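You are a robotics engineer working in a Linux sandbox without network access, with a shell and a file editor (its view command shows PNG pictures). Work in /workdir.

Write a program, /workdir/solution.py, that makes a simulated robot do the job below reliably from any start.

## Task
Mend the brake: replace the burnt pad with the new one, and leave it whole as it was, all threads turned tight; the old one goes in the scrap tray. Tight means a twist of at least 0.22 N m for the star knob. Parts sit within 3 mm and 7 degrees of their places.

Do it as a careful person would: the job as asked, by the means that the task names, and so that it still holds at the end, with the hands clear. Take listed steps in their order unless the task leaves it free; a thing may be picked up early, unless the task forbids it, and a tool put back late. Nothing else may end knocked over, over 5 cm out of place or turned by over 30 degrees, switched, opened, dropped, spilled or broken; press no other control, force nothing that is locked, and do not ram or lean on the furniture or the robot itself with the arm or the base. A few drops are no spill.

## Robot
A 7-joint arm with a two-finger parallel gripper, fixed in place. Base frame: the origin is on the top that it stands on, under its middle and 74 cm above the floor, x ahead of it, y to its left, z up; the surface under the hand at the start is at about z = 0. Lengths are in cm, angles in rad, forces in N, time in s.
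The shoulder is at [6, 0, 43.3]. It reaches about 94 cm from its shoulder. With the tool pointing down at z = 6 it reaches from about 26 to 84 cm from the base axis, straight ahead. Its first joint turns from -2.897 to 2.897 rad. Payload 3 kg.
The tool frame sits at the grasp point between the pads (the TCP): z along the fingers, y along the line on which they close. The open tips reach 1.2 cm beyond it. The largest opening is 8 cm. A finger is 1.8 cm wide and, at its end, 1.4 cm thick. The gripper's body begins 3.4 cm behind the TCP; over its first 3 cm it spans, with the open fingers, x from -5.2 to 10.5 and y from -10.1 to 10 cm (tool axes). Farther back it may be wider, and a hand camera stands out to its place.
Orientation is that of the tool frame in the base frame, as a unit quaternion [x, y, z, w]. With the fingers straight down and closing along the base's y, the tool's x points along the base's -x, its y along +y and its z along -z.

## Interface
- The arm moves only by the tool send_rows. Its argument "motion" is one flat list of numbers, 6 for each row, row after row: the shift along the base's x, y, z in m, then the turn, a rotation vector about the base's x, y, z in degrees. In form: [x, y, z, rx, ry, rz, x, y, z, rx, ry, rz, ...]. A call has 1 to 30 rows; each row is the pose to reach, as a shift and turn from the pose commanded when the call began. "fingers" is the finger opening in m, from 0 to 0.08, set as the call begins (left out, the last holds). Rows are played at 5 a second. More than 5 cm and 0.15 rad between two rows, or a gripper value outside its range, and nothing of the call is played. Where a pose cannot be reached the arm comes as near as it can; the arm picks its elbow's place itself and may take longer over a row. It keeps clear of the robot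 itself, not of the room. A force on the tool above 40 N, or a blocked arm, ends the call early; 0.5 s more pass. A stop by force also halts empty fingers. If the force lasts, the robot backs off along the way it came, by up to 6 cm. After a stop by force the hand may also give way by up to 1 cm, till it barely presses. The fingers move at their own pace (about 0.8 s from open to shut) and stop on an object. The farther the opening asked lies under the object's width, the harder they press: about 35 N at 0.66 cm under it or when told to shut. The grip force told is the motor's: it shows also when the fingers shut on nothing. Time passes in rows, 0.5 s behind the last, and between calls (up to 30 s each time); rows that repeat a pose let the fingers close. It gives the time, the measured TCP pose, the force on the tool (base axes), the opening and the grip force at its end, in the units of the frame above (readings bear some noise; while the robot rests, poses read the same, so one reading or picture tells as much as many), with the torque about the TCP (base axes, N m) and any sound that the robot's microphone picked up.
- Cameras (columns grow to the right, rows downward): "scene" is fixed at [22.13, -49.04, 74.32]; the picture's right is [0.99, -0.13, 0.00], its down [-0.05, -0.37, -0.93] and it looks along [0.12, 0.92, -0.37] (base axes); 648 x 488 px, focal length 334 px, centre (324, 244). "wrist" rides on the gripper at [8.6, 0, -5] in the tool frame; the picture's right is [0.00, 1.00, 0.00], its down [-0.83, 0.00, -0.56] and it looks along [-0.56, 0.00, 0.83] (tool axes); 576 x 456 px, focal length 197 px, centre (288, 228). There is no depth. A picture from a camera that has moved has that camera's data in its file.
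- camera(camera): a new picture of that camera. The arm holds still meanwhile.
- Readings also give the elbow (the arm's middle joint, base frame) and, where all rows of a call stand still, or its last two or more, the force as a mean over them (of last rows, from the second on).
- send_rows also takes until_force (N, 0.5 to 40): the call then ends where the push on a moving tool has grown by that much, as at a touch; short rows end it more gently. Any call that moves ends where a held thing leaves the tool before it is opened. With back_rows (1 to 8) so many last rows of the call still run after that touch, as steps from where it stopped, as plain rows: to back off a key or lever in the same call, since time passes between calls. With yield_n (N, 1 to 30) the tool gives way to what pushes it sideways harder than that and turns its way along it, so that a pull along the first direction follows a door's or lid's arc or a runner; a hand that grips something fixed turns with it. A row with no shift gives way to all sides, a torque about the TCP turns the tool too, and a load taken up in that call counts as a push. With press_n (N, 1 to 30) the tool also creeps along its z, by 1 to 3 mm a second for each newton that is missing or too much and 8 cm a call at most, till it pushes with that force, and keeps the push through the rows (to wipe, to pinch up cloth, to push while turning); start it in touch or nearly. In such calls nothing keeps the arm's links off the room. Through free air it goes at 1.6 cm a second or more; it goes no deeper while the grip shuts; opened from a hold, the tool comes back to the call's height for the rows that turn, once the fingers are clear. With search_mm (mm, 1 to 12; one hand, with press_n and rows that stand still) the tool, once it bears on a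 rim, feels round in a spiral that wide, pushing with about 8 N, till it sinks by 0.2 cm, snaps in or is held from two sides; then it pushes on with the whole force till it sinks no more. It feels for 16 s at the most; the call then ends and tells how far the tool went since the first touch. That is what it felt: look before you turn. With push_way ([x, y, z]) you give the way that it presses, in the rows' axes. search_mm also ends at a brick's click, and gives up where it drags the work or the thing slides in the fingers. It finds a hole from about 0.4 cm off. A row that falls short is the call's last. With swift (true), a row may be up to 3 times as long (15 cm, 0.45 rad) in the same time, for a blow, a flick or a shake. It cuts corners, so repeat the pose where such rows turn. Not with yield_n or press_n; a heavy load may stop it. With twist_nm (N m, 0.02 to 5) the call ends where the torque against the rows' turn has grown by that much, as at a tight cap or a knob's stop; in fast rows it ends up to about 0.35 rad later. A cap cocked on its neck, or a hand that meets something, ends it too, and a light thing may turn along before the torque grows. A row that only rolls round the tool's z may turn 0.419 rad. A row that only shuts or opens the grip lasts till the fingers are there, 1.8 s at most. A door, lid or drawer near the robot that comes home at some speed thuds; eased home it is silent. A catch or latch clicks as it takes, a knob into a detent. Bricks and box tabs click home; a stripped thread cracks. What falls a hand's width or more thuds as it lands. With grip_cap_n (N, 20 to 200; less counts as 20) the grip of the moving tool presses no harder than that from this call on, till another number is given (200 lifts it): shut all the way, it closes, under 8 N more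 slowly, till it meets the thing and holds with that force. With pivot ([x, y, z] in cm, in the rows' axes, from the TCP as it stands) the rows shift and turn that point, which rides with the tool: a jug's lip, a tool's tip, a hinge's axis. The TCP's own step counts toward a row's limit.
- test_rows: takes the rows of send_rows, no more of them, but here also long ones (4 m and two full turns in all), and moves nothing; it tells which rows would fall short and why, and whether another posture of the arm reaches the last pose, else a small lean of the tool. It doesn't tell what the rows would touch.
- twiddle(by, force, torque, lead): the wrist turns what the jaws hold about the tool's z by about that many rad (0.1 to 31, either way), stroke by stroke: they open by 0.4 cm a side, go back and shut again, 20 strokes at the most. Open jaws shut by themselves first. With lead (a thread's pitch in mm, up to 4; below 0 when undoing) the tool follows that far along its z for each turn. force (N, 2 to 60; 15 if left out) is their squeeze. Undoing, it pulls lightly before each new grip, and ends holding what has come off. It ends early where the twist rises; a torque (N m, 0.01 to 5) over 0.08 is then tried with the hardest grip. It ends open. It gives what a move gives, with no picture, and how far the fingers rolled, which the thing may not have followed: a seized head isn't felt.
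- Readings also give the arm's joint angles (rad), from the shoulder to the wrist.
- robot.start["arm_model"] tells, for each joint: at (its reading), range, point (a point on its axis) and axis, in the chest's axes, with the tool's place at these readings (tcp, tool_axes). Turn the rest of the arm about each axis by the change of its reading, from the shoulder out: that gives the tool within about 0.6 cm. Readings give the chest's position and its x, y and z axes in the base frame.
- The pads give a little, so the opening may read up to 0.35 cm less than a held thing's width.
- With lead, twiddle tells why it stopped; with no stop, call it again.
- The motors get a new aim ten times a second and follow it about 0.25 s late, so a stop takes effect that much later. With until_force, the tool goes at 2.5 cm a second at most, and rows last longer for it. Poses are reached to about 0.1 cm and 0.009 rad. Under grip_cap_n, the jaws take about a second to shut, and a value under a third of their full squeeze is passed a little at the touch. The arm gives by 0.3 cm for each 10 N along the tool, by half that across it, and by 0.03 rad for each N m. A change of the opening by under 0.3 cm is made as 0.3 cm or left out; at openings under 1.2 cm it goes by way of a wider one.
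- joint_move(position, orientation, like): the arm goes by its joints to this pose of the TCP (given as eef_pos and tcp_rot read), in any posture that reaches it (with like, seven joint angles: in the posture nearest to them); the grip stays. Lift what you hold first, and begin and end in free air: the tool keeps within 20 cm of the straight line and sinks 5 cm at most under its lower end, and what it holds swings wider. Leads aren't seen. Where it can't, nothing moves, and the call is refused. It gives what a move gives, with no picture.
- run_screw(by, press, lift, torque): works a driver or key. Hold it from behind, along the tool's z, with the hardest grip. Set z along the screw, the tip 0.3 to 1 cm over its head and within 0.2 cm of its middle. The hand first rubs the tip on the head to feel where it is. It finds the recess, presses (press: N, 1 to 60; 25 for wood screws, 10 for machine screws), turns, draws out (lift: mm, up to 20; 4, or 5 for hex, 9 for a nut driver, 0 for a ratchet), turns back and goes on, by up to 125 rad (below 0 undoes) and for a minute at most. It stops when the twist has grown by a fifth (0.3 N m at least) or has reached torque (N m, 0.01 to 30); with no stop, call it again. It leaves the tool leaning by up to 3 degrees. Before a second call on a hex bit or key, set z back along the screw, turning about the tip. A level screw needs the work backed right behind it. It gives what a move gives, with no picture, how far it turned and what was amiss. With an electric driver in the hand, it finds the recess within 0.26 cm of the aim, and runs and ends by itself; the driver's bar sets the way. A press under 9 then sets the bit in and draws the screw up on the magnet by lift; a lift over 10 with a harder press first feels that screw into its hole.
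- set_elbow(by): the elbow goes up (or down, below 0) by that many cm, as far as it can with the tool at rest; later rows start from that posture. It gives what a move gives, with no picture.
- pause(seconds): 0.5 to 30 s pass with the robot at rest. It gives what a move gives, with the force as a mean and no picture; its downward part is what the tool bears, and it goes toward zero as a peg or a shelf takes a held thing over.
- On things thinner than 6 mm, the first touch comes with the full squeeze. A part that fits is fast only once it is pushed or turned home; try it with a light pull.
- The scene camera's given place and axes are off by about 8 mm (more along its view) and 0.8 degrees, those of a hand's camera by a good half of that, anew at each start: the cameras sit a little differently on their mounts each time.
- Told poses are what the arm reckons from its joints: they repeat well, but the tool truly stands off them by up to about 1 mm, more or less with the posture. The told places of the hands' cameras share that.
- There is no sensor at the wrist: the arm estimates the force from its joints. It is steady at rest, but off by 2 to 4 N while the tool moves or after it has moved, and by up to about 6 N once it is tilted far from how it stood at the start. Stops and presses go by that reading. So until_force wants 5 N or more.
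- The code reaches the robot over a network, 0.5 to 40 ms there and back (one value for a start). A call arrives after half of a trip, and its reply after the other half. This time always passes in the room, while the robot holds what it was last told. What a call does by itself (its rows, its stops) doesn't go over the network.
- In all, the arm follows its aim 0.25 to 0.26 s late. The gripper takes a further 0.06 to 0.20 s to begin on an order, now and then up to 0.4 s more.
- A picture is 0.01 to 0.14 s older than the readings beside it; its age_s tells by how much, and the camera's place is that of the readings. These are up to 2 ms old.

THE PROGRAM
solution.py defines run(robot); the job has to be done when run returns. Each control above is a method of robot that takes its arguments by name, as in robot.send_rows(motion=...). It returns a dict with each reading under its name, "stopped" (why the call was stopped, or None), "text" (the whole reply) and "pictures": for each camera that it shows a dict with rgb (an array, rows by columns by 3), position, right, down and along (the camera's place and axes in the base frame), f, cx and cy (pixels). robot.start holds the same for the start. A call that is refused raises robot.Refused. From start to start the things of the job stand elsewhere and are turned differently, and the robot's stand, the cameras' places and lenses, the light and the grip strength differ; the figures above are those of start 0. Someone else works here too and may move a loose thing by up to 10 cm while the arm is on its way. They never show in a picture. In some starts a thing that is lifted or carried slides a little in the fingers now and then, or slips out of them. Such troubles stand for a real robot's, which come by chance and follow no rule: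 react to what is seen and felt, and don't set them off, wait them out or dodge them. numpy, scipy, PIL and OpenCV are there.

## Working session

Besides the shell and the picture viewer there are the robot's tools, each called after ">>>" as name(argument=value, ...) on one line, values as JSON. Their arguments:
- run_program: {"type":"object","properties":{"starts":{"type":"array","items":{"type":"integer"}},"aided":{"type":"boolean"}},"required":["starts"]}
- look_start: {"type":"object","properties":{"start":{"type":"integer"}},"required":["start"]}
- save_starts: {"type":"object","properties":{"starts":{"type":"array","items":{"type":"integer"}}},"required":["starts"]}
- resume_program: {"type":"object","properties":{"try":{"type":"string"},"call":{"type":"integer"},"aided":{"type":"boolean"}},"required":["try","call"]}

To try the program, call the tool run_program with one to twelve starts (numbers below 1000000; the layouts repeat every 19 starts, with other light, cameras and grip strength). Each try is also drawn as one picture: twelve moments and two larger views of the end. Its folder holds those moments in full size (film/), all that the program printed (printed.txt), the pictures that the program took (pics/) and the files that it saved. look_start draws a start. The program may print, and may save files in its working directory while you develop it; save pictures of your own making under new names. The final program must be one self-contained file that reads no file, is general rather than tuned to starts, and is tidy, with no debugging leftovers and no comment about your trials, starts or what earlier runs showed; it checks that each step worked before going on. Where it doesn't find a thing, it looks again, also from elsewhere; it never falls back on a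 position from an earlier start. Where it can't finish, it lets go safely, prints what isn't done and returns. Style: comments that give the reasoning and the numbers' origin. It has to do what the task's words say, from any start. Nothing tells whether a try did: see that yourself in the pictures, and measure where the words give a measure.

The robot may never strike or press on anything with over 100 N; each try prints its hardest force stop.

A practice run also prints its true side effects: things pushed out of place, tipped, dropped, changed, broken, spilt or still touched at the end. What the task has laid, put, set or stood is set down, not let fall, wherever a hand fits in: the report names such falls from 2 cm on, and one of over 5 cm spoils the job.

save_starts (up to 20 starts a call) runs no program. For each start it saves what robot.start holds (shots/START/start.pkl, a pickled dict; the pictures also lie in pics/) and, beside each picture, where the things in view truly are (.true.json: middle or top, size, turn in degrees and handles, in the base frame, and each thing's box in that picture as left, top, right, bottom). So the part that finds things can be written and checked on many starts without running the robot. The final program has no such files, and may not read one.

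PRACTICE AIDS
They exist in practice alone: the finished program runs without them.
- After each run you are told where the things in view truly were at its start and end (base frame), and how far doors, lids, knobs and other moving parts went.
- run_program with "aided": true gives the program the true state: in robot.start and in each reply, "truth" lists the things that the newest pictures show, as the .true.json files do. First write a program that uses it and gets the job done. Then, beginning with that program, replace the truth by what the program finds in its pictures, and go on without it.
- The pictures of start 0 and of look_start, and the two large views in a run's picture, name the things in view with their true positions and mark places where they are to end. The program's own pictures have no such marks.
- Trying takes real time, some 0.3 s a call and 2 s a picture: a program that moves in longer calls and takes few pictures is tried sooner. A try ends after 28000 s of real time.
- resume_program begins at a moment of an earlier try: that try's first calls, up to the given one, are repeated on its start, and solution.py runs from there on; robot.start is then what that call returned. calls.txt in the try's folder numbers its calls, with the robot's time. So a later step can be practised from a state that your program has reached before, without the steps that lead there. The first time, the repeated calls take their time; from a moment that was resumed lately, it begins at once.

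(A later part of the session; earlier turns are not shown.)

>>> resume_program(try="048_start2009", call=355)

```text
start 2009: the program ran to its end; ended at 741 s after 3 calls; force stops 0; side effects: none; picture: runs/050_start2009/film.png
truly, at the start (base frame, cm): new pad middle [30.4, 18.6, 0.5], turned -138.0 degrees; brake hub middle [55.0, 15.5, 5.6], turned 0.0 degrees; brass thrust ring middle [55.0, 15.5, 7.7], turned 0.0 degrees; yellow spring middle [55.0, 15.5, 9.8], turned 0.0 degrees; star knob middle [55.0, 15.5, 12.6], turned 0.0 degrees; burnt pad middle [55.0, 15.5, 3.4], turned 0.0 degrees; scrap tray top [82.0, 20.0, 0.3], turned 180.0 degrees
truly, at the end (base frame, cm): new pad middle [55.0, 15.5, 3.5], turned 178.0 degrees; brake hub middle [55.0, 15.4, 5.6], turned 1.0 degrees; brass thrust ring middle [55.0, 15.4, 7.8], turned 2.0 degrees; yellow spring middle [38.2, 17.8, 1.6], turned -36.0 degrees; star knob middle [55.0, 1.6, 1.3], turned 2.0 degrees; burnt pad middle [82.0, 19.9, 0.9], turned -126.0 degrees; scrap tray top [82.0, 20.0, 0.3], turned 180.0 degrees
True [ 0.38 -0.28  0.18  2.33  2.88 -0.56 -2.92] [42.72 16.87 44.01] -> [ 0.48 -0.28  0.1   2.33  2.82 -0.57 -2.87] [42.7  16.85 44.02] 
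True [ 0.5  -0.45  0.    2.5   0.    1.1   0.  ] [41.1  19.18 44.  ] -> [ 0.49 -0.46  0.01  2.52  0.01  1.09 -0.  ] [41.08 19.16 44.03]
```

```bash
cd /workdir; ls; ls dev dev/src; wc -l dev/src/*.py; cat dev/build.sh; cat dev/wrap.py; ls runs | tail -5
```

```text
dev
ov.py
pics
runs
shots
solution.py
start0
dev:
build.sh
cam.py
col.py
d7.npy
e1.py
e10.py
e11.py
e2.py
e3.py
e4.py
e5.py
e6.py
e7.py
e8.py
e9.py
ed.py
hz.py
kin.py
lg.sh
lib0.py
mont.py
ortho.py
slips.py
src
t.py
t1.py
t2.py
t20.py
t21.py
t22.py
t23.py
t24.py
t25.py
t26.py
t3.py
t30.py
t31.py
t4.py
t5.py
t6.py
t7.py
wrap.py
x1.py
x2.py

dev/src:
1_shapes.py
2_vision.py
3_arm.py
4_bench.py
5_job.py
  135 dev/src/1_shapes.py
  323 dev/src/2_vision.py
  245 dev/src/3_arm.py
  160 dev/src/4_bench.py
  853 dev/src/5_job.py
 1716 total
#!/bin/bash
cd /workdir; cat dev/src/*.py > solution.py
[ "$1" = clean ] || cat dev/wrap.py >> solution.py
python3 -c "import ast;ast.parse(open('solution.py').read())" && wc -l solution.py

# ---- development logging ----
import time as _time
_LOG=open('log.txt','w')
def _log(*a): print(*a,file=_LOG,flush=True)
np.set_printoptions(precision=2,suppress=True,linewidth=200)
_N=[0]; _TR={}
def _f(p,sh=None): return '%s y%.1f t%.1f'%(apply(p,sh.middle) if sh else p[:3,3],yaw_of(p)/DEG,tilt_of(p)/DEG)
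def _st(s): return '%s tw%.0f yaw%.0f p%.0f'%(s[:3],twist(s)/DEG,wrap(s[3])/DEG,s[4]/DEG)
_NAMES={'star knob':'star knob','spring':'yellow spring','thrust ring':'brass thrust ring','hub':'brake hub','burnt pad':'burnt pad','new pad':'new pad','scrap tray':'scrap tray','brake':'-'}
_KNOWN={'time','eef_pos','tcp_rot','contact_force','mean force','wrist_torque','gripper_width','gripper_force','joint angles','elbow','chest position','chest axes',"joints allow a turn about the tool's z of",'fingers rolled','the tool went since the first touch','stopped',''}
class _R:
    def __init__(s,r): s._r=r; s.start=r.start; s.Refused=r.Refused
    def __getattr__(s,n):
        def f(**k):
            _N[0]+=1
            r=getattr(s._r,n)(**k)
            for l in r['text'].split('\n'):
                if l.split(':')[0] not in _KNOWN and not l.startswith(('taken','stopped','out of reach','strokes')) and n!='test_rows': _log('   #%d NOTE'%_N[0],l[:150])
            if n=='camera':
                _TR.clear()
                for t in r.get('truth',[]):
                    if 'centre' in t:_TR[t['name']]=t
                _log('   #%d pic'%_N[0])
            elif n=='test_rows':
                if 'would fall short' in r:_log('   #%d test'%_N[0],r['would fall short'][:150])
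            elif n!='send_rows' or r['stopped'] or 'press_n' in k or 'until_force' in k or 'fingers' in k:
                _log('   #%d %s t%.0f'%(_N[0],n,r['time']),r['eef_pos'],'F',r['contact_force'],'w',r['gripper_width'],r['gripper_force'],r.get('fingers rolled',''),(r['stopped'] or '')[:70], np.array(r['joint angles']) if ('fingers' in k and not k['fingers']) or n in('twiddle','set_elbow','joint_move') else '')
            return r
        return f
def _trace(cls,name,show=None):
    g=getattr(cls,name)
    def f(self,*a,**k):
        if not show:_log(name,*[x.name for x in a if isinstance(x,Shape)])
        r=g(self,*a,**k)
        if show:
            try:_log('  ',name,show(self,r,*a))
            except Exception as e:_log('LOGERR',name,e)
        return r
    setattr(cls,name,f)
_trace(Arm,'untangle')
for _n in 'survey start_thread retrieve withdraw search inspect pick park unscrew slide_off thread tighten scrap recover'.split(): _trace(Job,_n)
def _tt(sh):
    t=_TR.get(_NAMES[sh.name]); return ' TRUE %s y%s t%s'%(t['centre'],t['yaw'],t['tilt']) if t else ''
_trace(Job,'refit_hold',lambda s,r,v:'%s %s in-tool %s lp %.1f'%(s.hold.shape.name,_f(s.arm.pose@s.hold.pose,s.hold.shape),s.hold.pose[:3,3],s.hold.level_pitch/DEG)+' s%.2f'%_S[0]+_tt(s.hold.shape))
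_trace(Job,'refit_plate',lambda s,r,v:_f(s.bench.plate)+' s%.2f'%_S[0])
_trace(Job,'confirm',lambda s,r,sh,*a:sh.name+' '+_f(r,sh)+' s%.2f'%_S[0]+_tt(sh))
_trace(Job,'inspect',lambda s,r,sh,*a:(_f(s.bench.loose[sh],sh) if r else 'none')+_tt(sh))
_trace(Job,'lower',lambda s,r,*a:'%.2f'%r)
_trace(Job,'survey',lambda s,r:'%s plate %s tray %s %s'%(s.arm.mount_error*[1,1,1,57,57,57],_f(s.bench.plate),_f(s.bench.tray),[_f(p) for p in s.bench.loose.values()]))
_C=[None]; _S=[0]
_rank=Job.rank
def _rk(self,*a,**k): _C[0]=_rank(self,*a,**k); return _C[0]
Job.rank=_rk
_trace(Job,'choose',lambda s,r,o,*a,**k:'%s cost %.2f (best %.2f) via z%.0f'%(_st(np.array(o[r][-1])),_C[0][r],_C[0].min(),_Z[0]))
_fit=fit
def fit(*a,**k):
    r=_fit(*a,**k); _S[0]=r[1]
    import sys as _sys,pickle as _pk
    _FITS.append(dict(by=_sys._getframe(1).f_code.co_name,views=[(v.n,v.opening,v.error) for v in a[0]],shape=a[1].name,args=a[2:],kw=k,pose=r[0],support=r[1],truth=a[0][-1].truth.get(_NAMES[a[1].name])))
    _pk.dump(_FITS,open('fits.pkl','wb'))
    return r
_FITS=[]
_look=Arm.look
def _lk(self):
    v=_look(self); v.n=_N[0]; v.opening=self.opening; v.error=self.mount_error; v.truth=dict(_TR); return v
Arm.look=_lk
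_route=Job.route
def _rt(self,*a):
    r=_route(self,*a); _Z[0]=r[:,2].max() if r is not None else -1; return r
_Z=[0]; Job.route=_rt
_trace(Arm,'nudge',lambda s,r,d:'%s %.2f w%.2f'%(d,r,s.opening))
_ti=Trouble.__init__
def _tinit(self,*a): _ti(self,*a); _log('TROUBLE',*a,'(last support %.2f)'%_S[0])
Trouble.__init__=_tinit
_run=run; _print=print
def print(*a,**k):
    if k or not str(a[0]).startswith('Setback'): _print(*a,**k)
def run(robot):
    t=_time.process_time(); _run(_R(robot)); _log('END cpu %.0f'%(_time.process_time()-t))
048_start2009
048_start2010
048_start54
049_start2009
050_start2009
```

```bash
cd /workdir; cat dev/src/1_shapes.py dev/src/2_vision.py
```

```text
"""Mend the reel brake: swap the burnt pad for the new one and build the stack up again.

From the top the spindle carries the star knob, the spring, the thrust ring, the hub and the
pad. The first four are taken off and stood on the bench, the burnt pad goes to the scrap tray,
the new pad goes on, and the four return in reverse order; the knob is screwed down to a torque.

Everything is found with the wrist camera, by fitting the outlines of known shapes. Every loose
thing is looked at just before it is taken, and again in the hand before it is put anywhere.

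Lengths are in cm, angles in rad, forces in N. A pose is a 4 x 4 matrix in the base frame.
"""
from dataclasses import dataclass, replace

import cv2
import numpy as np
from scipy.optimize import least_squares
from scipy.spatial import cKDTree
from scipy.spatial.transform import Rotation

DEG = np.pi / 180
UP = np.array([0.0, 0.0, 1.0])


class Trouble(Exception):
    """A step did not work out; it may be tried again after a fresh look."""


# ---------------------------------------------------------------------------------------------
# Geometry
# ---------------------------------------------------------------------------------------------

def turn(vector):
    return Rotation.from_rotvec(vector).as_matrix()


def frame(position, rotation):
    pose = np.eye(4)
    pose[:3, :3], pose[:3, 3] = rotation, position
    return pose


def upright(xy, z, yaw):
    return frame([xy[0], xy[1], z], turn(yaw * UP))


def apply(pose, points):
    return np.asarray(points) @ pose[:3, :3].T + pose[:3, 3]


def heading(yaw):
    return np.array([np.cos(yaw), np.sin(yaw), 0.0])


def wrap(angle, period=2 * np.pi):
    return (angle + period / 2) % period - period / 2


def yaw_of(pose):
    return np.arctan2(pose[1, 0], pose[0, 0])


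def tilt_of(pose):
    return np.arccos(np.clip(pose[2, 2], -1, 1))


def gap(a, b):
    """Level distance between two points."""
    return float(np.hypot(a[0] - b[0], a[1] - b[1]))


# ---------------------------------------------------------------------------------------------
# The things. Their sizes were measured in close pictures and between the jaws.
# ---------------------------------------------------------------------------------------------

def circle(radius, count=48):
    angle = np.arange(count) * 2 * np.pi / count
    return radius * np.c_[np.cos(angle), np.sin(angle)]


def rectangle(length, width, corner, count=30):
    """Outline of a rectangle whose corners are cut off by `corner`."""
    sides = []
    for k, (out, along) in enumerate([(length, width), (width, length)] * 2):
        side = np.c_[np.full(count, out / 2), np.linspace(-1, 1, count) * (along / 2 - corner)]
        sides.append(side @ turn(k * 90 * DEG * UP)[:2, :2].T)
    return np.vstack(sides)


def star():
    """The knob: six lobes of radius 2.4, two of them on its y axis, between V notches."""
    angle = np.arange(90) * 4 * DEG
    radius = np.minimum(2.4, 1.8 + 0.6 * abs(wrap(angle, 60 * DEG)) / (14 * DEG))
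    return radius[:, None] * circle(1, 90)


@dataclass(eq=False)
class Shape:
    """A pile of flat slabs about the z axis, with the origin in the middle of the underside."""
    name: str
    colour: str
    slabs: list                 # (outline, lowest z, highest z)
    hole: np.ndarray = None     # outline of the hole that runs through all slabs
    period: float = 0.0         # the turn about z after which it looks the same; 0 if round
    rests: tuple = (0.0,)       # tilts of its axis at which it can lie on the bench
    seat: float = 0.0           # height of its underside in the finished brake
    width: float = 0.0          # its width between the jaws
    grip: float = 0.0           # height of the lowest finger corner over its underside

    def __post_init__(self):
        self.points = np.vstack([np.c_[outline, np.full(len(outline), z)]
                                 for outline, low, high in self.slabs for z in (low, high)])
        self.height = self.points[:, 2].max()
        self.radius = np.hypot(*self.points[:, :2].T).max()
        self.middle = self.height / 2 * UP


SQUARE_HOLE = rectangle(1.9, 1.9, 0.1, 8)
KNOB = Shape("star knob", "red", [(circle(1.1, 24), 0, 1.0), (star(), 1.0, 2.5)], circle(0.55, 16),
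             60 * DEG, (0, 40 * DEG, 90 * DEG, 180 * DEG), seat=11.4, width=4.8, grip=0.8)
SPRING = Shape("spring", "coil", [(circle(1.0), 0, 3.2), (circle(1.16), 0.2, 3.0)],
               rests=(0, 90 * DEG), seat=8.2, width=2.4, grip=0.6)
RING = Shape("thrust ring", "yellow", [(circle(1.6), 0, 0.9)], circle(0.66, 24),
             seat=7.3, width=3.2, grip=0.12)
HUB = Shape("hub", "grey", [(circle(2.9), 0, 0.8), (circle(1.87), 0.8, 3.4)], circle(0.68, 24),
            rests=(0, 111 * DEG, 180 * DEG), seat=3.9, width=3.8, grip=1.1)
NEW_PAD = Shape("new pad", "tan", [(circle(2.9), 0, 0.9)], SQUARE_HOLE, 90 * DEG,
                seat=3.0, width=5.8, grip=0.12)
OLD_PAD = replace(NEW_PAD, name="burnt pad", colour="black", slabs=[(circle(2.85), 0, 0.8)],
                  hole=None, period=0.0)    # its hole is as dark as the rest
PLATE = Shape("brake", "green", [(rectangle(14, 9, 0.4), 0, 1.0)], period=180 * DEG)
TRAY = Shape("scrap tray", "red", [(rectangle(14, 11, 1.2), 0, 3.0)], period=180 * DEG)

TRAY_FLOOR, TRAY_WALL = 0.3, 0.6
BOSS_RADIUS, SPINDLE_RADIUS, SPINDLE_TOP = 2.45, 0.6, 12.7


# ---------------------------------------------------------------------------------------------
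# Seeing
# ---------------------------------------------------------------------------------------------

def finger_blocks(opening):
    """The corners, in the tool frame, of each finger's tip and of its shank, which slants outward."""
    tip = [(0.0, 1.2), (1.5, 1.2), (1.6, -0.9), (0.0, -0.9)]
    shank = [(0.3, -0.8), (1.6, -0.2), (2.9, -2.4), (2.9, -3.6), (0.9, -3.6)]
    return [np.array([[x, side * (opening / 2 + y), z] for x in (-0.9, 0.9) for y, z in profile])
            for side in (-1, 1) for profile in (tip, shank)]


def disc(radius):
    return cv2.getStructuringElement(cv2.MORPH_ELLIPSE, (2 * radius + 1, 2 * radius + 1))


def sample(image, uv):
    """The image at fractional pixel positions; zero outside it."""
    flat = np.clip(np.nan_to_num(uv), -1e4, 1e4).reshape(len(uv), -1, 2).astype(np.float32)
    values = cv2.remap(image.astype(np.float32), flat, None, cv2.INTER_LINEAR)
    return values.reshape(uv.shape[:-1] + image.shape[2:])


def camera_pose(picture):
    axes = np.column_stack([picture[key] for key in ("right", "down", "along")])
    return frame(picture["position"], Rotation.from_matrix(axes).as_matrix())


class View:
    """One wrist picture, sorted into colours, with the camera's place."""

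    def __init__(self, picture, hand, opening, mount_error):
        self.rgb = np.asarray(picture["rgb"], np.float32)
        self.focal, self.centre = picture["f"], np.array([picture["cx"], picture["cy"]])
        self.told = camera_pose(picture)
        self.correct(mount_error)
        self.clear = self._beside_hand(hand, opening)
        self.colours = self._sort_colours()

    def correct(self, error):
        self.pose = self.told @ frame(error[:3], turn(error[3:]))
        self.eye = self.pose[:3, 3]

    def project(self, points):
        local = (np.asarray(points) - self.eye) @ self.pose[:3, :3]
        return local[..., :2] / np.maximum(local[..., 2:], 0.1) * self.focal + self.centre

    def ground(self, uv, z):
        """Where the rays through these pixels meet the level z."""
        flat = (np.asarray(uv, float) - self.centre) / self.focal
        rays = np.concatenate([flat, np.ones_like(flat[..., :1])], -1) @ self.pose[:3, :3].T
        return self.eye + rays * (z - self.eye[2]) / np.minimum(rays[..., 2:], -0.01)

    def _beside_hand(self, hand, opening):
        covered = np.zeros(self.rgb.shape[:2], np.uint8)
        covered[int(self.project(apply(hand, [2.1, 0, -3.4]))[1]) - 4:] = 1     # the hand's body
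        for block in finger_blocks(opening):
            cv2.fillConvexPoly(covered, cv2.convexHull(np.int32(self.project(apply(hand, block)))), 1)
        return cv2.dilate(covered, disc(3)) == 0

    def _sort_colours(self):
        """Masks by log colour ratios, which stay the same in the arm's deep shadow.

        The bench fills most of every picture, so its blue sets the white balance. The values
        (red, blue) are then: bench (-0.32, 0.22), plate (-0.16, -0.13), knob and tray (1.1, -0.1),
        new pad (0.3, -0.5), brass and spring (0.3, -1.3), hub and burnt pad (0, 0).
        """
        smooth = cv2.GaussianBlur(self.rgb, (0, 0), 0.6) + 2
        light = smooth.max(2)
        red, blue = (np.log(smooth[..., k] / smooth[..., 1]) for k in (0, 2))
        bench = (blue - red > 0.3) & (light > 50)
        if bench.mean() > 0.1:
            red -= np.clip(np.median(red[bench]) + 0.32, -0.1, 0.1)
            blue -= np.clip(np.median(blue[bench]) - 0.22, -0.07, 0.07)
        self.warmth = red - blue
        lit = light > 14
        bench = (self.warmth < -0.27) & (blue > 0.05)
        green = (red < -0.05) & (red + blue < -0.14) & (blue <= 0.05)
        crimson = (red > 0.27) & (blue > -0.55 * red)      # gloss pales the knob's top to pink
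        golden = (red > 0.03) & ~crimson & lit      # highlights pale it, dark shadows look brown
        grey = ~bench & ~green & (self.warmth < 0.3)
        masks = {"blue": bench & lit, "green": green & lit, "red": crimson & lit,
                 "tan": golden & (blue < np.where(light > 60, -0.18, -0.45)),
                 "yellow": golden & (blue < np.where(light > 90, -0.3, -0.7)),
                 "grey": grey & (light > 22), "black": ~bench & ~green & (self.warmth < 0.85),
                 "lit": lit}
        # The spring's bore and the gaps between its turns are black.
        enclosed = cv2.morphologyEx(np.uint8(masks["yellow"]), cv2.MORPH_CLOSE, disc(20)) > 0
        masks["coil"] = masks["yellow"] | enclosed & ((light < 25) | ~bench & ~green)
        return {name: mask & self.clear for name, mask in masks.items()}

    def silhouette(self, shape, pose):
        def prism(outline, low, high):
            return [np.int32(np.clip(self.project(apply(pose, np.c_[outline, np.full(len(outline), z)])),
                                     -4000, 4000) * 16) for z in (low, high)]

        mask = np.zeros(self.clear.shape, np.uint8)
        for slab in shape.slabs:
            low, high = prism(*slab)
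            for face in [low, high, *np.stack([low, high, np.roll(high, 1, 0), np.roll(low, 1, 0)], 1)]:
                cv2.fillPoly(mask, [face], 1, shift=4)
        if shape.hole is not None:
            ends = [cv2.fillPoly(np.zeros_like(mask), [end], 1, shift=4)
                    for end in prism(shape.hole, 0, shape.height)]
            mask &= 1 - (ends[0] & ends[1])
        return mask

    def fill(self, shape, pose):
        """The share of the shape's visible silhouette that has its colour."""
        seen = (cv2.erode(self.silhouette(shape, pose), disc(1)) > 0) & self.clear
        return self.colours[shape.colour][seen].sum() / max(20, seen.sum())

    def covers(self, shape, pose):
        """True if most of the shape would be in the picture, and not behind the hand."""
        return sample(self.clear, self.project(apply(pose, shape.points))).mean() > 0.6

    def _outline(self, shape, pose):
        """Points of the shape that lie on its silhouette, and their outward normals in the picture."""
        eye = apply(np.linalg.inv(pose), self.eye)
        walls = list(shape.slabs)
        if shape.hole is not None:
            walls.append((shape.hole[::-1], 0, shape.height))
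        points, tangents = [], []
        for outline, low, high in walls:
            along = np.roll(outline, -1, 0) - np.roll(outline, 1, 0)
            faces_eye = ((eye[:2] - outline) * along[:, ::-1]) @ [1, -1] > 0
            for z, cap_faces_eye in ((low, eye[2] < low), (high, eye[2] > high)):
                rim = faces_eye != cap_faces_eye
                points += [[x, y, z] for x, y in outline[rim]]
                tangents += [[x, y, 0] for x, y in along[rim]]
            for x, y in outline[faces_eye != np.roll(faces_eye, 1)]:
                heights = np.arange(low + 0.2, high - 0.1, 0.2)
                points += [[x, y, z] for z in heights]
                tangents += [UP] * len(heights)
        points, tangents = np.array(points), np.array(tangents)
        uv = self.project(apply(pose, points))
        normals = (self.project(apply(pose, points + 0.01 * tangents)) - uv)[:, ::-1] * [1, -1]
        normals /= np.linalg.norm(normals, axis=1, keepdims=True) + 1e-9
        mask = self.silhouette(shape, pose)
        side = sample(mask, uv - 2 * normals) - sample(mask, uv + 2 * normals)
        keep = (abs(side) > 0.6) & (sample(self.clear, uv) > 0.99)
        return points[keep], (normals * np.sign(side)[:, None])[keep]

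    def _edges(self, colour, uv, normals, reach):
        """Along each normal: how far off the colour ends, and whether it ends there at all."""
        steps = np.arange(-reach - 3, reach + 3.1, 0.5)
        lines = uv[:, None] + normals[:, None] * steps[:, None]
        total = np.cumsum(sample(self.colours[colour], lines), 1)
        drop = (2 * total[:, 6:-6] - total[:, :-12] - total[:, 12:]) / 6
        offsets = steps[6:-6] + 0.25
        best = np.argmax(drop - 0.2 * abs(offsets) / reach, 1)
        found = drop[np.arange(len(uv)), best] > 0.5
        # Blur moves a colour border toward its darker side; the steepest change marks the edge.
        fine = offsets[best, None] + np.arange(-2, 2.1, 0.5)
        profile = sample(self.rgb, uv[:, None] + normals[:, None] * fine[..., None])
        change = np.linalg.norm(profile[:, 2:] - profile[:, :-2], axis=2) ** 4 + 1e-6
        offset = (change * fine[:, 1:-1]).sum(1) / change.sum(1)
        return offset, found & (sample(self.clear, uv + normals * (offset[:, None] + 1.5)) > 0.99)

    def match(self, shape, pose, reach):
        """Pair the shape's outline with edges at most `reach` pixels away.

        Returns which points found one, and a function that gives their misses for any pose.
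        """
        points, normals = self._outline(shape, pose)
        if len(points) < 12:
            return np.zeros(12, bool), lambda trial: np.zeros(12)
        uv = self.project(apply(pose, points))
        offset, found = self._edges(shape.colour, uv, normals, reach)
        return found, lambda trial: ((self.project(apply(trial, points)) - uv) * normals).sum(1) - offset

    def blobs(self, shape):
        """Patches of the shape's colour and about its size, with bench, plate or tray round them."""
        ground = self.colours["blue"] | self.colours["green"] | self.colours["red"]
        mask = cv2.morphologyEx(np.uint8(self.colours[shape.colour]), cv2.MORPH_OPEN, disc(1))
        count, labels, stats, centres = cv2.connectedComponentsWithStats(
            cv2.morphologyEx(mask, cv2.MORPH_CLOSE, disc(2)))
        for k in range(1, count):
            ray = self.ground(centres[k], shape.height / 2) - self.eye
            depth = ray @ self.pose[:3, 2]
            area = stats[k, cv2.CC_STAT_AREA] * (depth / self.focal) ** 3 * self.focal / -ray[2]
            if stats[k, cv2.CC_STAT_AREA] < 25 or not 0.5 < area / shape.radius ** 2 < 14:
                continue
            blob = np.uint8(labels == k)
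            around = (cv2.dilate(blob, disc(8)) > cv2.dilate(blob, disc(3))) & self.colours["lit"]
            if around.any() and ground[around].mean() > 0.4:
                yield blob, centres[k]

    def overlap(self, shape, pose, blob):
        mask = self.silhouette(shape, pose) & self.clear
        return (mask & blob).sum() / max(1, (mask | blob).sum())

    def spin(self, shape, pose):
        """The part turned about its own axis so that the square hole or the lobes match best."""
        vote = np.where(self.colours[shape.colour], 1, -1) * self.clear
        turned = [pose @ upright((0, 0), 0, yaw)
                  for yaw in np.linspace(-shape.period / 2, shape.period / 2, 12, endpoint=False)]
        for trial in turned:    # a toppled knob rolls on its lobes
            trial[2, 3] += apply(pose, shape.points)[:, 2].min() - apply(trial, shape.points)[:, 2].min()
        return max(turned, key=lambda trial: (self.silhouette(shape, trial) * vote).sum())

    def find(self, shape, floor=lambda point: 0.0):
        """Every place where the shape seems to rest, as (quality, pose), the best first."""
        finds = []
        for blob, centre in self.blobs(shape):
            for tilt in shape.rests:
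                guesses = []
                for yaw in np.arange(0, 2 * np.pi if np.sin(tilt) > 0.01 else 0.1, 20 * DEG):
                    rotation = turn(yaw * UP) @ turn([0, tilt, 0])
                    lift = floor(self.ground(centre, 1.0)) - (shape.points @ rotation[2]).min()
                    middle = rotation @ shape.points.mean(0)
                    guesses.append(frame(self.ground(centre, lift + middle[2]) - middle, rotation))
                pose = max(guesses, key=lambda guess: self.overlap(shape, guess, blob))
                pose, support = fit([self], shape, pose, RESTING)
                if shape.period:
                    pose, support = fit([self], shape, self.spin(shape, pose), RESTING, reaches=(4, 3, 2))
                finds.append((support * self.overlap(shape, pose, blob), pose))
        return sorted(finds, key=lambda find: -find[0])

    def scan(self, shape):
        """The best place for the plate or the tray, as (quality, pose).

        These are often partly hidden, and the leaflet shows drawings of the brake. So the test is
        a template: the thing's colour inside its outline, and bare bench all round it.
        """
        x, y = np.meshgrid(*[np.arange(-70, 70, 0.5) + self.eye[k] for k in (0, 1)])
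        uv = self.project(np.dstack([x, y, np.full_like(x, shape.height)]))
        own, bench = sample(self.colours[shape.colour], uv), sample(self.colours["blue"], uv)
        near = np.dstack(np.meshgrid(*[np.arange(-12, 12.1, 0.5)] * 2))
        best = (0.0, np.eye(4))
        for yaw in np.arange(0, np.pi, 10 * DEG):
            out = (abs(near @ turn(yaw * UP)[:2, :2]) - shape.points[:, :2].max(0)).max(2)
            inside, around = np.float32(out < 0), np.float32((out > 0.7) & (out < 2.5))
            match = cv2.filter2D(own, -1, inside / inside.sum()) * cv2.filter2D(bench, -1, around / around.sum())
            k = np.unravel_index(match.argmax(), match.shape)
            if match[k] > best[0]:
                best = (match[k], upright((x[k], y[k]), 0, yaw))
        pose, support = fit([self], shape, best[1], RESTING)
        return best[0] * support, pose

    def specks(self):
        """The middles of the small paint specks on the bench, in pixels."""
        usual = cv2.medianBlur(np.uint8(np.clip(self.warmth * 100 + 128, 0, 255)), 15)
        excess = cv2.GaussianBlur(self.warmth, (0, 0), 0.8) - (usual - 128.0) / 100
        bench = cv2.erode(cv2.medianBlur(np.uint8(self.colours["blue"]), 15), disc(7))
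        count, labels, stats, _ = cv2.connectedComponentsWithStats(np.uint8(excess > 0.13) & bench)
        rows, columns = np.indices(labels.shape)
        weight, u, v = (np.bincount(labels.ravel(), ((excess - 0.11) * factor).ravel(), count)[1:]
                        for factor in (1, columns, rows))
        size = stats[1:, cv2.CC_STAT_AREA]
        return (np.c_[u, v] / weight[:, None])[(size > 2) & (size < 120)]


# How far a guess may be off: shifts along and turns about the level axes ahead, left and up.
RESTING = np.array([2.0, 2.0, 0.0, 0.0, 0.0, 0.5])
LEANING = np.array([2.0, 2.0, 1.0, 0.3, 0.3, 0.5])
IN_HAND = np.array([0.4, 0.2, 0.3, 0.0, 0.08, 0.1])
ON_SPINDLE = np.array([0.1, 0.1, 0.5, 0.0, 0.0, 0.5])


def fit(views, shape, guess, freedom, yaw=0.0, reaches=(10, 5, 3, 2)):
    """Move the guessed pose till the shape's outline lies on the edges in all the views.

    Returns the pose and the share of the outline that found its edge. `yaw` is what "ahead" means
    for `freedom`; `reaches` are the search ranges of the rounds, in pixels.
    """
    axes, middle = turn(yaw * UP), apply(guess, shape.middle)
    if not shape.period and np.sin(tilt_of(guess)) < 0.2:
        freedom = freedom * [1, 1, 1, 1, 1, 0]

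    def moved(change):
        shift, rotation = axes @ (change * freedom)[:3], turn(axes @ (change * freedom)[3:])
        return frame(middle + shift - rotation @ middle, rotation) @ guess

    def misses(change):
        return np.concatenate([miss(moved(change)) for _, miss in matches])

    change = np.zeros(6)
    for reach in reaches:
        matches = [view.match(shape, moved(change), reach) for view in views]
        found = np.concatenate([found for found, _ in matches])
        slopes = np.column_stack([(misses(change + 0.01 * k) - misses(change)) / 0.01 for k in np.eye(6)])
        for _ in range(4):
            errors = misses(change)
            # Neighbouring points err alike, so each counts as if it were 2 pixels uncertain.
            weighted = slopes.T * found / (1 + (errors / (0.35 * reach)) ** 2) / 2 ** 2
            change = change - np.linalg.solve(weighted @ slopes + np.eye(6), weighted @ errors + change)
    return moved(change), float(np.mean(found & (abs(misses(change)) < 1.5)))


def calibrate(views):
    """How the camera sits off its told place: the error that makes all views agree on the specks.

    Returns the error (shift and turn in the camera's axes) and the number of specks that agree.
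    """
    specks = [view.specks() for view in views]
    owner = np.concatenate([np.full(len(s), k) for k, s in enumerate(specks)])
    expected = np.array([0.5] * 3 + [0.01] * 3)     # about 5 mm and half a degree, as specified

    def on_bench(error):
        for view in views:
            view.correct(error)
        return np.vstack([view.ground(s, 0.0) for view, s in zip(views, specks)])

    def misses(error):
        points = on_bench(error)
        return ((points[a] - points[b])[:, :2] / pixel[:, None]).ravel()

    error, agreeing = np.zeros(6), 0
    for radius in (2.0, 1.5, 1.0, 0.7, 0.5, 0.3, 0.3):
        points = on_bench(error)
        distance = np.linalg.norm(points - np.array([view.eye for view in views])[owner], axis=1)
        a, b = cKDTree(points).query_pairs(radius, output_type="ndarray").T
        useful = (owner[a] != owner[b]) & (np.maximum(distance[a], distance[b]) < 65)
        a, b = a[useful], b[useful]
        pixel = np.hypot(distance[a], distance[b]) / views[0].focal
        error = least_squares(lambda e: np.r_[misses(e), 0.3 * e / expected], error, x_scale=expected,
                              loss="cauchy", f_scale=1.5 * radius).x
        agreeing = int(np.sum(np.hypot(*misses(error).reshape(-1, 2).T) < 0.6))
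    on_bench(error)
    return error, agreeing
```

```bash
cd /workdir; cat dev/src/3_arm.py dev/src/4_bench.py
```

```text
# ---------------------------------------------------------------------------------------------
# Moving. A stance is (x, y, z, yaw, pitch): the jaws always close along a level line. With a
# pitch the hand leans toward heading(yaw), which brings its camera over the grasp point.
# ---------------------------------------------------------------------------------------------

SHOULDER = np.array([6.0, 0.0])
MID_TWIST = 45 * DEG    # the yaw, from the arm's bearing, that centres the last joint
WRIST_RADIUS = 6.0


def hand_poses(stances):
    flat = np.reshape(stances, (-1, 5))
    poses = np.tile(np.eye(4), (len(flat), 1, 1))
    poses[:, :3, :3] = Rotation.from_euler("ZY", flat[:, 3:]).as_matrix() * [-1, 1, -1]
    poses[:, :3, 3] = flat[:, :3]
    return poses.reshape(np.shape(stances)[:-1] + (4, 4))


def raised(stance, by):
    return stance + np.array([0, 0, by, 0, 0])


def at_height(stance, z):
    return raised(stance, z - stance[2])


def bearing(point):
    return np.arctan2(point[..., 1] - SHOULDER[1], point[..., 0] - SHOULDER[0])


def twist(stance):
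    return MID_TWIST + wrap(stance[..., 3] - bearing(stance) - MID_TWIST)


def between(start, end, step=3.0, eased=True, bulge=0.0):
    """Rows from one stance to another: round the shoulder, and never past the last joint's stop.

    `bulge` is how far the middle of the way swings outward.
    """
    a, b = (np.array([bearing(s), gap(s, SHOULDER), s[2], twist(s), s[4]]) for s in (start, end))
    change = b - a
    length = np.linalg.norm([change[0] * max(a[1], b[1]), abs(change[1]) + 3 * abs(bulge), change[2]])
    rows = max(length / step, np.hypot(change[0] + change[3], change[4]) / 0.12)
    share = np.linspace(0, 1, int(rows * (1.5 if eased else 1)) + 2)[1:]
    share = share ** 2 * (3 - 2 * share) if eased else share
    angle, radius, z, spin, pitch = (a + np.outer(share, change)).T
    radius += bulge * np.sin(np.pi * share)
    return np.c_[SHOULDER + radius[:, None] * np.c_[np.cos(angle), np.sin(angle)], z, angle + spin, pitch]


def way(start, goal, z, bulge, ramps):
    """Rows up to the height z, across, and down to the goal: straight up and down, or by ramps."""
    if not ramps:
        rise, fall = at_height(start, z), at_height(goal, z)
        return np.vstack([between(start, rise), between(rise, fall, bulge=bulge), between(fall, goal)])
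    path = between(start, goal, 2.5, bulge=bulge)
    slopes = [end[2] + np.hypot(*(path - end)[:, :2].T) for end in (start, goal)]
    path[:, 2] = np.maximum(path[:, 2], np.minimum(z, np.minimum(*slopes)))
    return path


class Arm:
    """The robot's readings, its moves and its kinematics."""

    GRIP_FORCE = 35     # ten times the weight of the hub, the heaviest part
    HIGH = 44           # a swing by the joints sinks 5 cm at most, so the hand clears the leaflet
    TOUCH = 6           # just above what the force estimate drifts by in motion

    def __init__(self, robot):
        self.robot = robot
        self.read(robot.start)
        self.mount = np.linalg.inv(self.pose) @ camera_pose(robot.start["pictures"]["wrist"])
        self.mount_error = np.zeros(6)
        model = robot.start["arm_model"]
        chest = frame(robot.start["chest position"], np.transpose(robot.start["chest axes"]))
        self.rest, self.limits = np.array(model["at"]), np.array(model["range"])
        self.pivots, self.axes = apply(chest, model["point"]), np.array(model["axis"]) @ chest[:3, :3].T
        self.tool = chest @ frame(model["tcp"], np.transpose(model["tool_axes"]))
        self.limits[3, 0] = 0.47    # the elbow's angle with the arm at full stretch

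    def read(self, reply):
        self.pose = frame(reply["eef_pos"], Rotation.from_quat(reply["tcp_rot"]).as_matrix())
        self.opening, self.stopped = reply["gripper_width"], reply["stopped"] or ""
        self.joints = np.array(reply["joint angles"])
        return reply

    @property
    def stance(self):
        yaw = np.arctan2(-self.pose[0, 1], self.pose[1, 1])
        return np.r_[self.pose[:3, 3], yaw, np.arctan2(-self.pose[:3, 2] @ heading(yaw), -self.pose[2, 2])]

    @property
    def empty(self):
        """The jaws are shut farther than any part allows; the bare spindle is 1.2 cm thick."""
        return self.opening < 1.6

    def look(self):
        picture = self.robot.camera(camera="wrist")["pictures"]["wrist"]
        self.pose = camera_pose(picture) @ np.linalg.inv(self.mount)
        return View(picture, self.pose, self.opening, self.mount_error)

    def _rows(self, path):
        """Rows count from the pose as measured, so tracking errors do not add up."""
        poses = hand_poses(path)
        turns = Rotation.from_matrix(poses[:, :3, :3] @ self.pose[:3, :3].T).as_rotvec() / DEG
        return np.c_[(poses[:, :3, 3] - self.pose[:3, 3]) / 100, turns].ravel().tolist()

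    def can_follow(self, path):
        few = path[np.unique(np.linspace(0, len(path) - 1, 30).round().astype(int))]
        return "would fall short" not in self.robot.test_rows(motion=self._rows(few))

    def follow(self, path, **options):
        """Play the rows. True if they ran through, False if the touch asked for ended them."""
        path = np.vstack([path, path[-1]])
        for rows in np.array_split(path, len(path) // 24 + 1):    # each under half a turn
            if "leant on" in self.read(self.robot.send_rows(motion=self._rows(rows), **options))["text"]:
                raise Trouble("the arm touched something")
            if "as much as was asked" in self.stopped:
                return False
            if self.stopped:
                raise Trouble(self.stopped)
            miss = np.linalg.inv(self.pose) @ hand_poses(rows[-1])
            if np.linalg.norm(miss[:3, 3]) > 1.0 or tilt_of(miss) > 6 * DEG:
                raise Trouble("the arm fell short of its goal")
        return True

    def go(self, stance, step=3.0):
        self.follow(between(self.stance, stance, step))

    def try_rows(self, stance):
        path = between(self.stance, stance)
        return self.can_follow(path) and self.follow(path)

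    def _swing(self, pose, joints):
        """Go by the joints to this pose, in the posture nearest to those. True if that was done."""
        orientation = Rotation.from_matrix(pose[:3, :3]).as_quat()
        try:
            self.read(self.robot.joint_move(position=pose[:3, 3].tolist(), orientation=orientation.tolist(),
                                            like=[float(angle) for angle in joints]))
        except self.robot.Refused:
            return False
        return not self.stopped

    def face(self, angle):
        """From high up, swing to look outward on this bearing, with the elbow up and the wrist unwound.

        Rows cannot always get back to that posture. True if the hand got there, one way or the other.
        """
        stance = np.r_[np.r_[SHOULDER, self.HIGH] + 40 * heading(angle), angle, 0]
        return self._swing(hand_poses(stance), [angle, -0.45, 0, 2.5, 0, 1.1, 0]) or self.try_rows(stance)

    def untangle(self):
        """Get out of a posture that bars rows: lift by shoulder and elbow alone, then swing the rest back."""
        angle = bearing(self.stance)
        goal = np.r_[SHOULDER, self.HIGH] + np.clip(gap(self.stance, SHOULDER), 40, 60) * heading(angle)

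        def bent(change):
            return self.joints + [0, change[0], 0, change[1], 0, 0, 0]

        def tool(change):
            return self._chain(bent(change)[None])[0][0]

        change = least_squares(lambda change: tool(change)[:3, 3] - goal, [-0.5, 0.0]).x
        if self._swing(tool(change), bent(change)):
            self.face(angle)

    def feel(self, stance, step, force=TOUCH):
        """Move till something is touched; True if the stance was reached untouched.

        The stop takes a quarter second, so `step`, the length of a row, sets how hard it lands.
        """
        return self.follow(between(self.stance, stance, step, eased=False), until_force=force)

    def feel_round(self):
        """Press down lightly and spiral, till the held part drops over what it has caught on."""
        self.read(self.robot.send_rows(motion=[0.0] * 12, press_n=8, search_mm=3, push_way=[0, 0, -1]))
        if self.empty:
            raise Trouble("the part left the jaws")

    def set_jaws(self, opening):
        self.read(self.robot.send_rows(motion=[0.0] * 6 * (3 if opening else 6),
                                       fingers=min(opening, 8.0) / 100, grip_cap_n=self.GRIP_FORCE))

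    def roll(self, angle, **options):
        """Turn the hand about the vertical, on the spot."""
        yaws = np.linspace(0, angle, int(abs(angle) / 0.12) + 2)
        self.follow(self.stance + np.outer(yaws, [0, 0, 0, 1, 0]), **options)

    def nudge(self, degrees):
        """Turn a little about the vertical, and return the torque about it."""
        rows = [0, 0, 0, 0, 0, degrees / 2, 0, 0, 0, 0, 0, degrees]
        return self.read(self.robot.send_rows(motion=rows))["wrist_torque"][2]

    def twiddle(self, **settings):
        return self.read(self.robot.twiddle(**settings))["fingers rolled"]

    def lift_elbow(self):
        """The third joint is near zero with the elbow on top; the arm does not return there by itself."""
        if abs(self.joints[2]) > 0.25:
            self.read(self.robot.set_elbow(by=20))

    def unwind(self):
        """Twiddling leaves the last joint near a stop and the elbow swung out: bring both back."""
        wound = wrap(twist(self.stance) + self.joints[6]) - self.joints[6] - MID_TWIST
        self.roll(-wound)
        self.lift_elbow()

    def _chain(self, joints):
        """For many postures at once: the tool's poses, and each joint's pivot and axis."""
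        turns = turn((self.axes * (joints - self.rest)[..., None]).reshape(-1, 3)).reshape(-1, 7, 3, 3)
        links = np.tile(np.eye(4), (len(joints), 7, 1, 1))
        links[..., :3, :3] = turns
        links[..., :3, 3] = self.pivots - np.einsum("njab,jb->nja", turns, self.pivots)
        for k in range(1, 7):
            links[:, k] = links[:, k - 1] @ links[:, k]
        pivots = np.einsum("njab,jb->nja", links[..., :3, :3], self.pivots) + links[..., :3, 3]
        return links[:, 6] @ self.tool, pivots, np.einsum("njab,jb->nja", links[..., :3, :3], self.axes)

    def postures(self, stances):
        """For the elbow-up posture at each stance: the joints' least distance from a stop, and the
        middles of balls of radius WRIST_RADIUS that cover the forearm's lower half and the wrist.
        """
        goals, low, high = hand_poses(stances), *self.limits.T
        joints = np.tile([0, 0.4, 0, 2.0, 0, 0.8, 0], (len(stances), 1))
        joints[:, 0], joints[:, 6] = bearing(stances), -twist(stances)
        for k in range(36):
            tools, pivots, axes = self._chain(joints)
            # 30 cm of shift weigh as much as a radian of turn.
            turns = Rotation.from_matrix(goals[:, :3, :3] @ tools[:, :3, :3].swapaxes(1, 2))
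            error = np.c_[(goals - tools)[:, :3, 3] / 30, turns.as_rotvec()][..., None]
            slopes = np.dstack([np.cross(axes, tools[:, None, :3, 3] - pivots) / 30, axes])
            inverse = slopes @ np.linalg.inv(slopes.swapaxes(1, 2) @ slopes + 1e-3 * np.eye(6))
            wish = -0.3 * ((2 * joints - low - high) / (high - low)) ** 5 - 0.1 * joints * np.eye(7)[2]
            wish = wish[..., None] * (k < 30)
            change = (wish + inverse @ (error - slopes.swapaxes(1, 2) @ wish))[..., 0]
            joints = np.clip(joints + change / np.maximum(1, abs(change).max(1, keepdims=True) / 0.4), low, high)
        margin = np.minimum(joints - low, high - joints).min(1)
        # The forearm carries the wrist on a cheek, which stands 13 cm out along the sixth axis.
        wrist, forearm = pivots[:, 5], pivots[:, 3] - pivots[:, 5]
        balls = [wrist + share * forearm + out * axes[:, 5]
                 for share, cheek in ((0, 8), (0.2, 7), (0.4, 5)) for out in (0, cheek)]
        return (np.where(np.linalg.norm(error, axis=(1, 2)) < 0.003, margin, -1.0),
                np.stack(balls + [goals[:, :3] @ [0, 0, -21, 1]], 1))


# ---------------------------------------------------------------------------------------------
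# What stands where, and how much room the hand has
# ---------------------------------------------------------------------------------------------

BARRED = 1e6    # the cost of a stance that cannot be taken


def skin(x, y, z):
    """Points 1.3 cm apart on the faces of a box."""
    grid = np.stack(np.meshgrid(*[np.linspace(a, b, int((b - a) / 1.3) + 2) for a, b in (x, y, z)]), -1)
    inner = np.zeros(grid.shape[:3], bool)
    inner[1:-1, 1:-1, 1:-1] = True
    return grid[~inner]


HAND_BODY = np.vstack([skin((-2.1, 2.1), (-10.3, 10.3), (-11.0, -3.4)),     # body
                       skin((-5.2, -2.1), (-1.8, 1.8), (-8.5, -4.5)),       # box on its back
                       skin((7.6, 11.2), (-1.8, 1.8), (-8.8, -4.5)),        # camera
                       skin((2.1, 7.6), (-1.0, 1.0), (-10.5, -7.5)),        # the camera's stalk
                       skin((-4.5, 4.5), (-10.0, 4.5), (-17.0, -11.5))])   # last link


def finger_points(opening):
    return np.vstack([block * share + np.roll(block, 1, 0) * (1 - share)
                      for block in finger_blocks(opening) for share in (1.0, 0.5)])


def pillar(pose, half_sizes, radius, top):
    """An obstacle that rises from the bench: a rectangle grown by a radius, up to `top`."""
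    return [*pose[:2, 3], yaw_of(pose), *half_sizes, radius, top]


def shortfall(have, want):
    return np.maximum(0, 1 - have / want) ** 2


class Bench:
    """The known things as pillars, and a map of the bare bench for everything else."""

    STAND = pillar(upright((-2.5, 4.5), 0, 0), (17.5, 17.5), 0, 10.0)   # the robot's own foot plate
    TALL = 28.0     # what is unknown counts as this high: a little over the leaflet
    SPAN = 130      # the map reaches this far from the base, in cells of 1 cm

    def __init__(self):
        self.plate = self.tray = self.room = self.inland = None
        self.stack = [OLD_PAD, HUB, RING, SPRING, KNOB]     # on the spindle, from below
        self.loose = {}                                     # shape -> pose, for the other parts

    def seat(self, shape):
        return self.plate @ upright((0, 0), shape.seat, 0)

    def floor(self, point):
        """The height of what a part lies on at this point."""
        for pose, shape, z in ((self.plate, PLATE, PLATE.height), (self.tray, TRAY, TRAY_FLOOR)):
            if pose is not None and all(abs(apply(np.linalg.inv(pose), point)[:2]) < shape.points[:, :2].max(0)):
                return z
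        return 0.0

    def in_tray(self, shape):
        points = apply(np.linalg.inv(self.tray) @ self.loose[shape], shape.points)
        return bool(np.all(abs(points[:, :2]) < TRAY.points[:, :2].max(0)) and points[:, 2].min() < 1.5)

    def pillars(self, skip=None):
        found = [self.STAND]
        if self.plate is not None:
            found.append(pillar(self.plate, (7.0, 4.5), 0, PLATE.height))
            found += [pillar(self.plate @ upright((x, y), 0, 0), (0, 0), 0.6, 1.5)      # its bolts
                      for x in (-5.7, 5.7) for y in (-3.2, 3.2)]
            if skip not in self.stack:
                found.append(pillar(self.plate, (0, 0), BOSS_RADIUS, OLD_PAD.seat))
                # Thickened, so that it cannot pass between the points of the hand's skin.
                found.append(pillar(self.plate, (0, 0), SPINDLE_RADIUS + 0.3, SPINDLE_TOP))
                found += [pillar(self.plate, (0, 0), part.radius, part.seat + part.height) for part in self.stack]
        if self.tray is not None:
            half, wall = TRAY.points[:, :2].max(0) - TRAY_WALL / 2, TRAY_WALL / 2
            found += [pillar(self.tray @ upright(side * half * across, 0, 0), half * across[::-1], wall, TRAY.height)
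                      for side in (-1, 1) for across in np.eye(2)]
        for shape, pose in self.loose.items():
            if shape is not skip:
                points, middle = apply(pose, shape.points), apply(pose, shape.middle)
                radius = np.hypot(*(points - middle)[:, :2].T).max()
                found.append(pillar(upright(middle, 0, 0), (0, 0), radius, points[:, 2].max()))
        return np.array(found)

    @staticmethod
    def _beside(points, pillar_):
        """Level distance from a pillar's wall; negative inside."""
        x, y, yaw, half_length, half_width, radius, _ = np.float32(pillar_)
        dx, dy, cos, sin = points[..., 0] - x, points[..., 1] - y, np.cos(yaw), np.sin(yaw)
        along, across = abs(dx * cos + dy * sin) - half_length, abs(dy * cos - dx * sin) - half_width
        return np.hypot(np.maximum(along, 0), np.maximum(across, 0)) - radius

    def map(self, views):
        """Bench is wherever some view shows blue or a known thing stands; the rest is unknown."""
        x, y = np.meshgrid(*[np.arange(-self.SPAN, self.SPAN + 1.0)] * 2)
        cells = np.dstack([x, y, np.zeros_like(x)])
        bare = np.any([sample(cv2.medianBlur(np.uint8(view.colours["blue"]), 5), view.project(cells)) > 0.5
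                       for view in views], 0)
        # The top is convex, so the hull of its blue ends at its edge. Round the stand, blue may be the mast.
        patches, _ = cv2.findContours(np.uint8(bare & (self._beside(cells, self.STAND) > 6)),
                                      cv2.RETR_EXTERNAL, cv2.CHAIN_APPROX_SIMPLE)
        top = cv2.fillConvexPoly(np.zeros(bare.shape, np.uint8),
                                 cv2.convexHull(max(patches, key=cv2.contourArea)), 1)
        self.inland = cv2.distanceTransform(top, cv2.DIST_L2, 5)
        for known in self.pillars():
            bare |= self._beside(cells, known) < 2.5     # with the strip that it hides or shades
        if self.tray is not None:
            bare |= self._beside(cells, pillar(self.tray, TRAY.points[:, :2].max(0), 0, 0)) <= 0
        bare = cv2.morphologyEx(np.uint8(bare), cv2.MORPH_CLOSE, disc(3))
        self.room = (cv2.distanceTransform(bare, cv2.DIST_L2, 5)
                     - cv2.distanceTransform(1 - bare, cv2.DIST_L2, 5))

    def block(self, point):
        """Something unknown stands at this point."""
        x, y = np.meshgrid(*[np.arange(-self.SPAN, self.SPAN + 1.0)] * 2)
        self.room = np.minimum(self.room, np.hypot(x - point[0], y - point[1]) + 2)

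    def _read(self, chart, points):
        cell = np.clip(np.round(np.asarray(points)[..., :2]).astype(int) + self.SPAN, 0, 2 * self.SPAN)
        return chart[cell[..., 1], cell[..., 0]]

    def room_at(self, points):
        """Level distance to the bench's edge or the nearest unknown thing; negative beyond it."""
        return self._read(self.room, points)

    def inland_at(self, points):
        """Level distance to the bench's edge alone."""
        return self._read(self.inland, points)

    def brink(self, shape, spots):
        """The cost of having a part over these spots: one that can roll should stay far from the edge."""
        return 3 * shortfall(self.inland_at(spots), 40.0) * (shape in (KNOB, SPRING))

    def crowding(self, shape, spots):
        """The cost of a part coming to lie at these spots: it wants room for the hand all round."""
        return (sum(shortfall(self._beside(spots, p) - shape.radius, 9.0) for p in self.pillars())
                + 4 * shortfall(self.room_at(spots), 22.0) + self.brink(shape, spots))

    def risk(self, points, skip=None, thickness=0.0):
        """The cost of each set of points (first axis) coming near things.

        Known things are placed to 2 mm or so and bar a stance that comes closer. The unknown only
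        costs, though dearly: much of it is the empty space beyond the bench's edge.
        """
        cost = np.zeros(len(points))
        low, high = points.min((0, 1)), points.max((0, 1))
        for known in self.pillars(skip):
            reach = np.hypot(*known[3:5]) + known[5] + thickness + 2
            if any(known[:2] < low[:2] - reach) or any(known[:2] > high[:2] + reach):
                continue
            distance = np.hypot(np.maximum(self._beside(points, known), 0),
                                np.maximum(points[..., 2] - known[6], 0)).min(1) - thickness
            cost += 2 * shortfall(distance, 2.0) + BARRED * (distance < 0.12)
        if self.room is not None:
            room, above = self.room_at(points), points[..., 2] - self.TALL
            distance = np.where((room > 0) & (above > 0), np.hypot(room, above), np.maximum(room, above))
            cost += 4 * shortfall(distance.min(1) - thickness, 5.0)
        return cost
```

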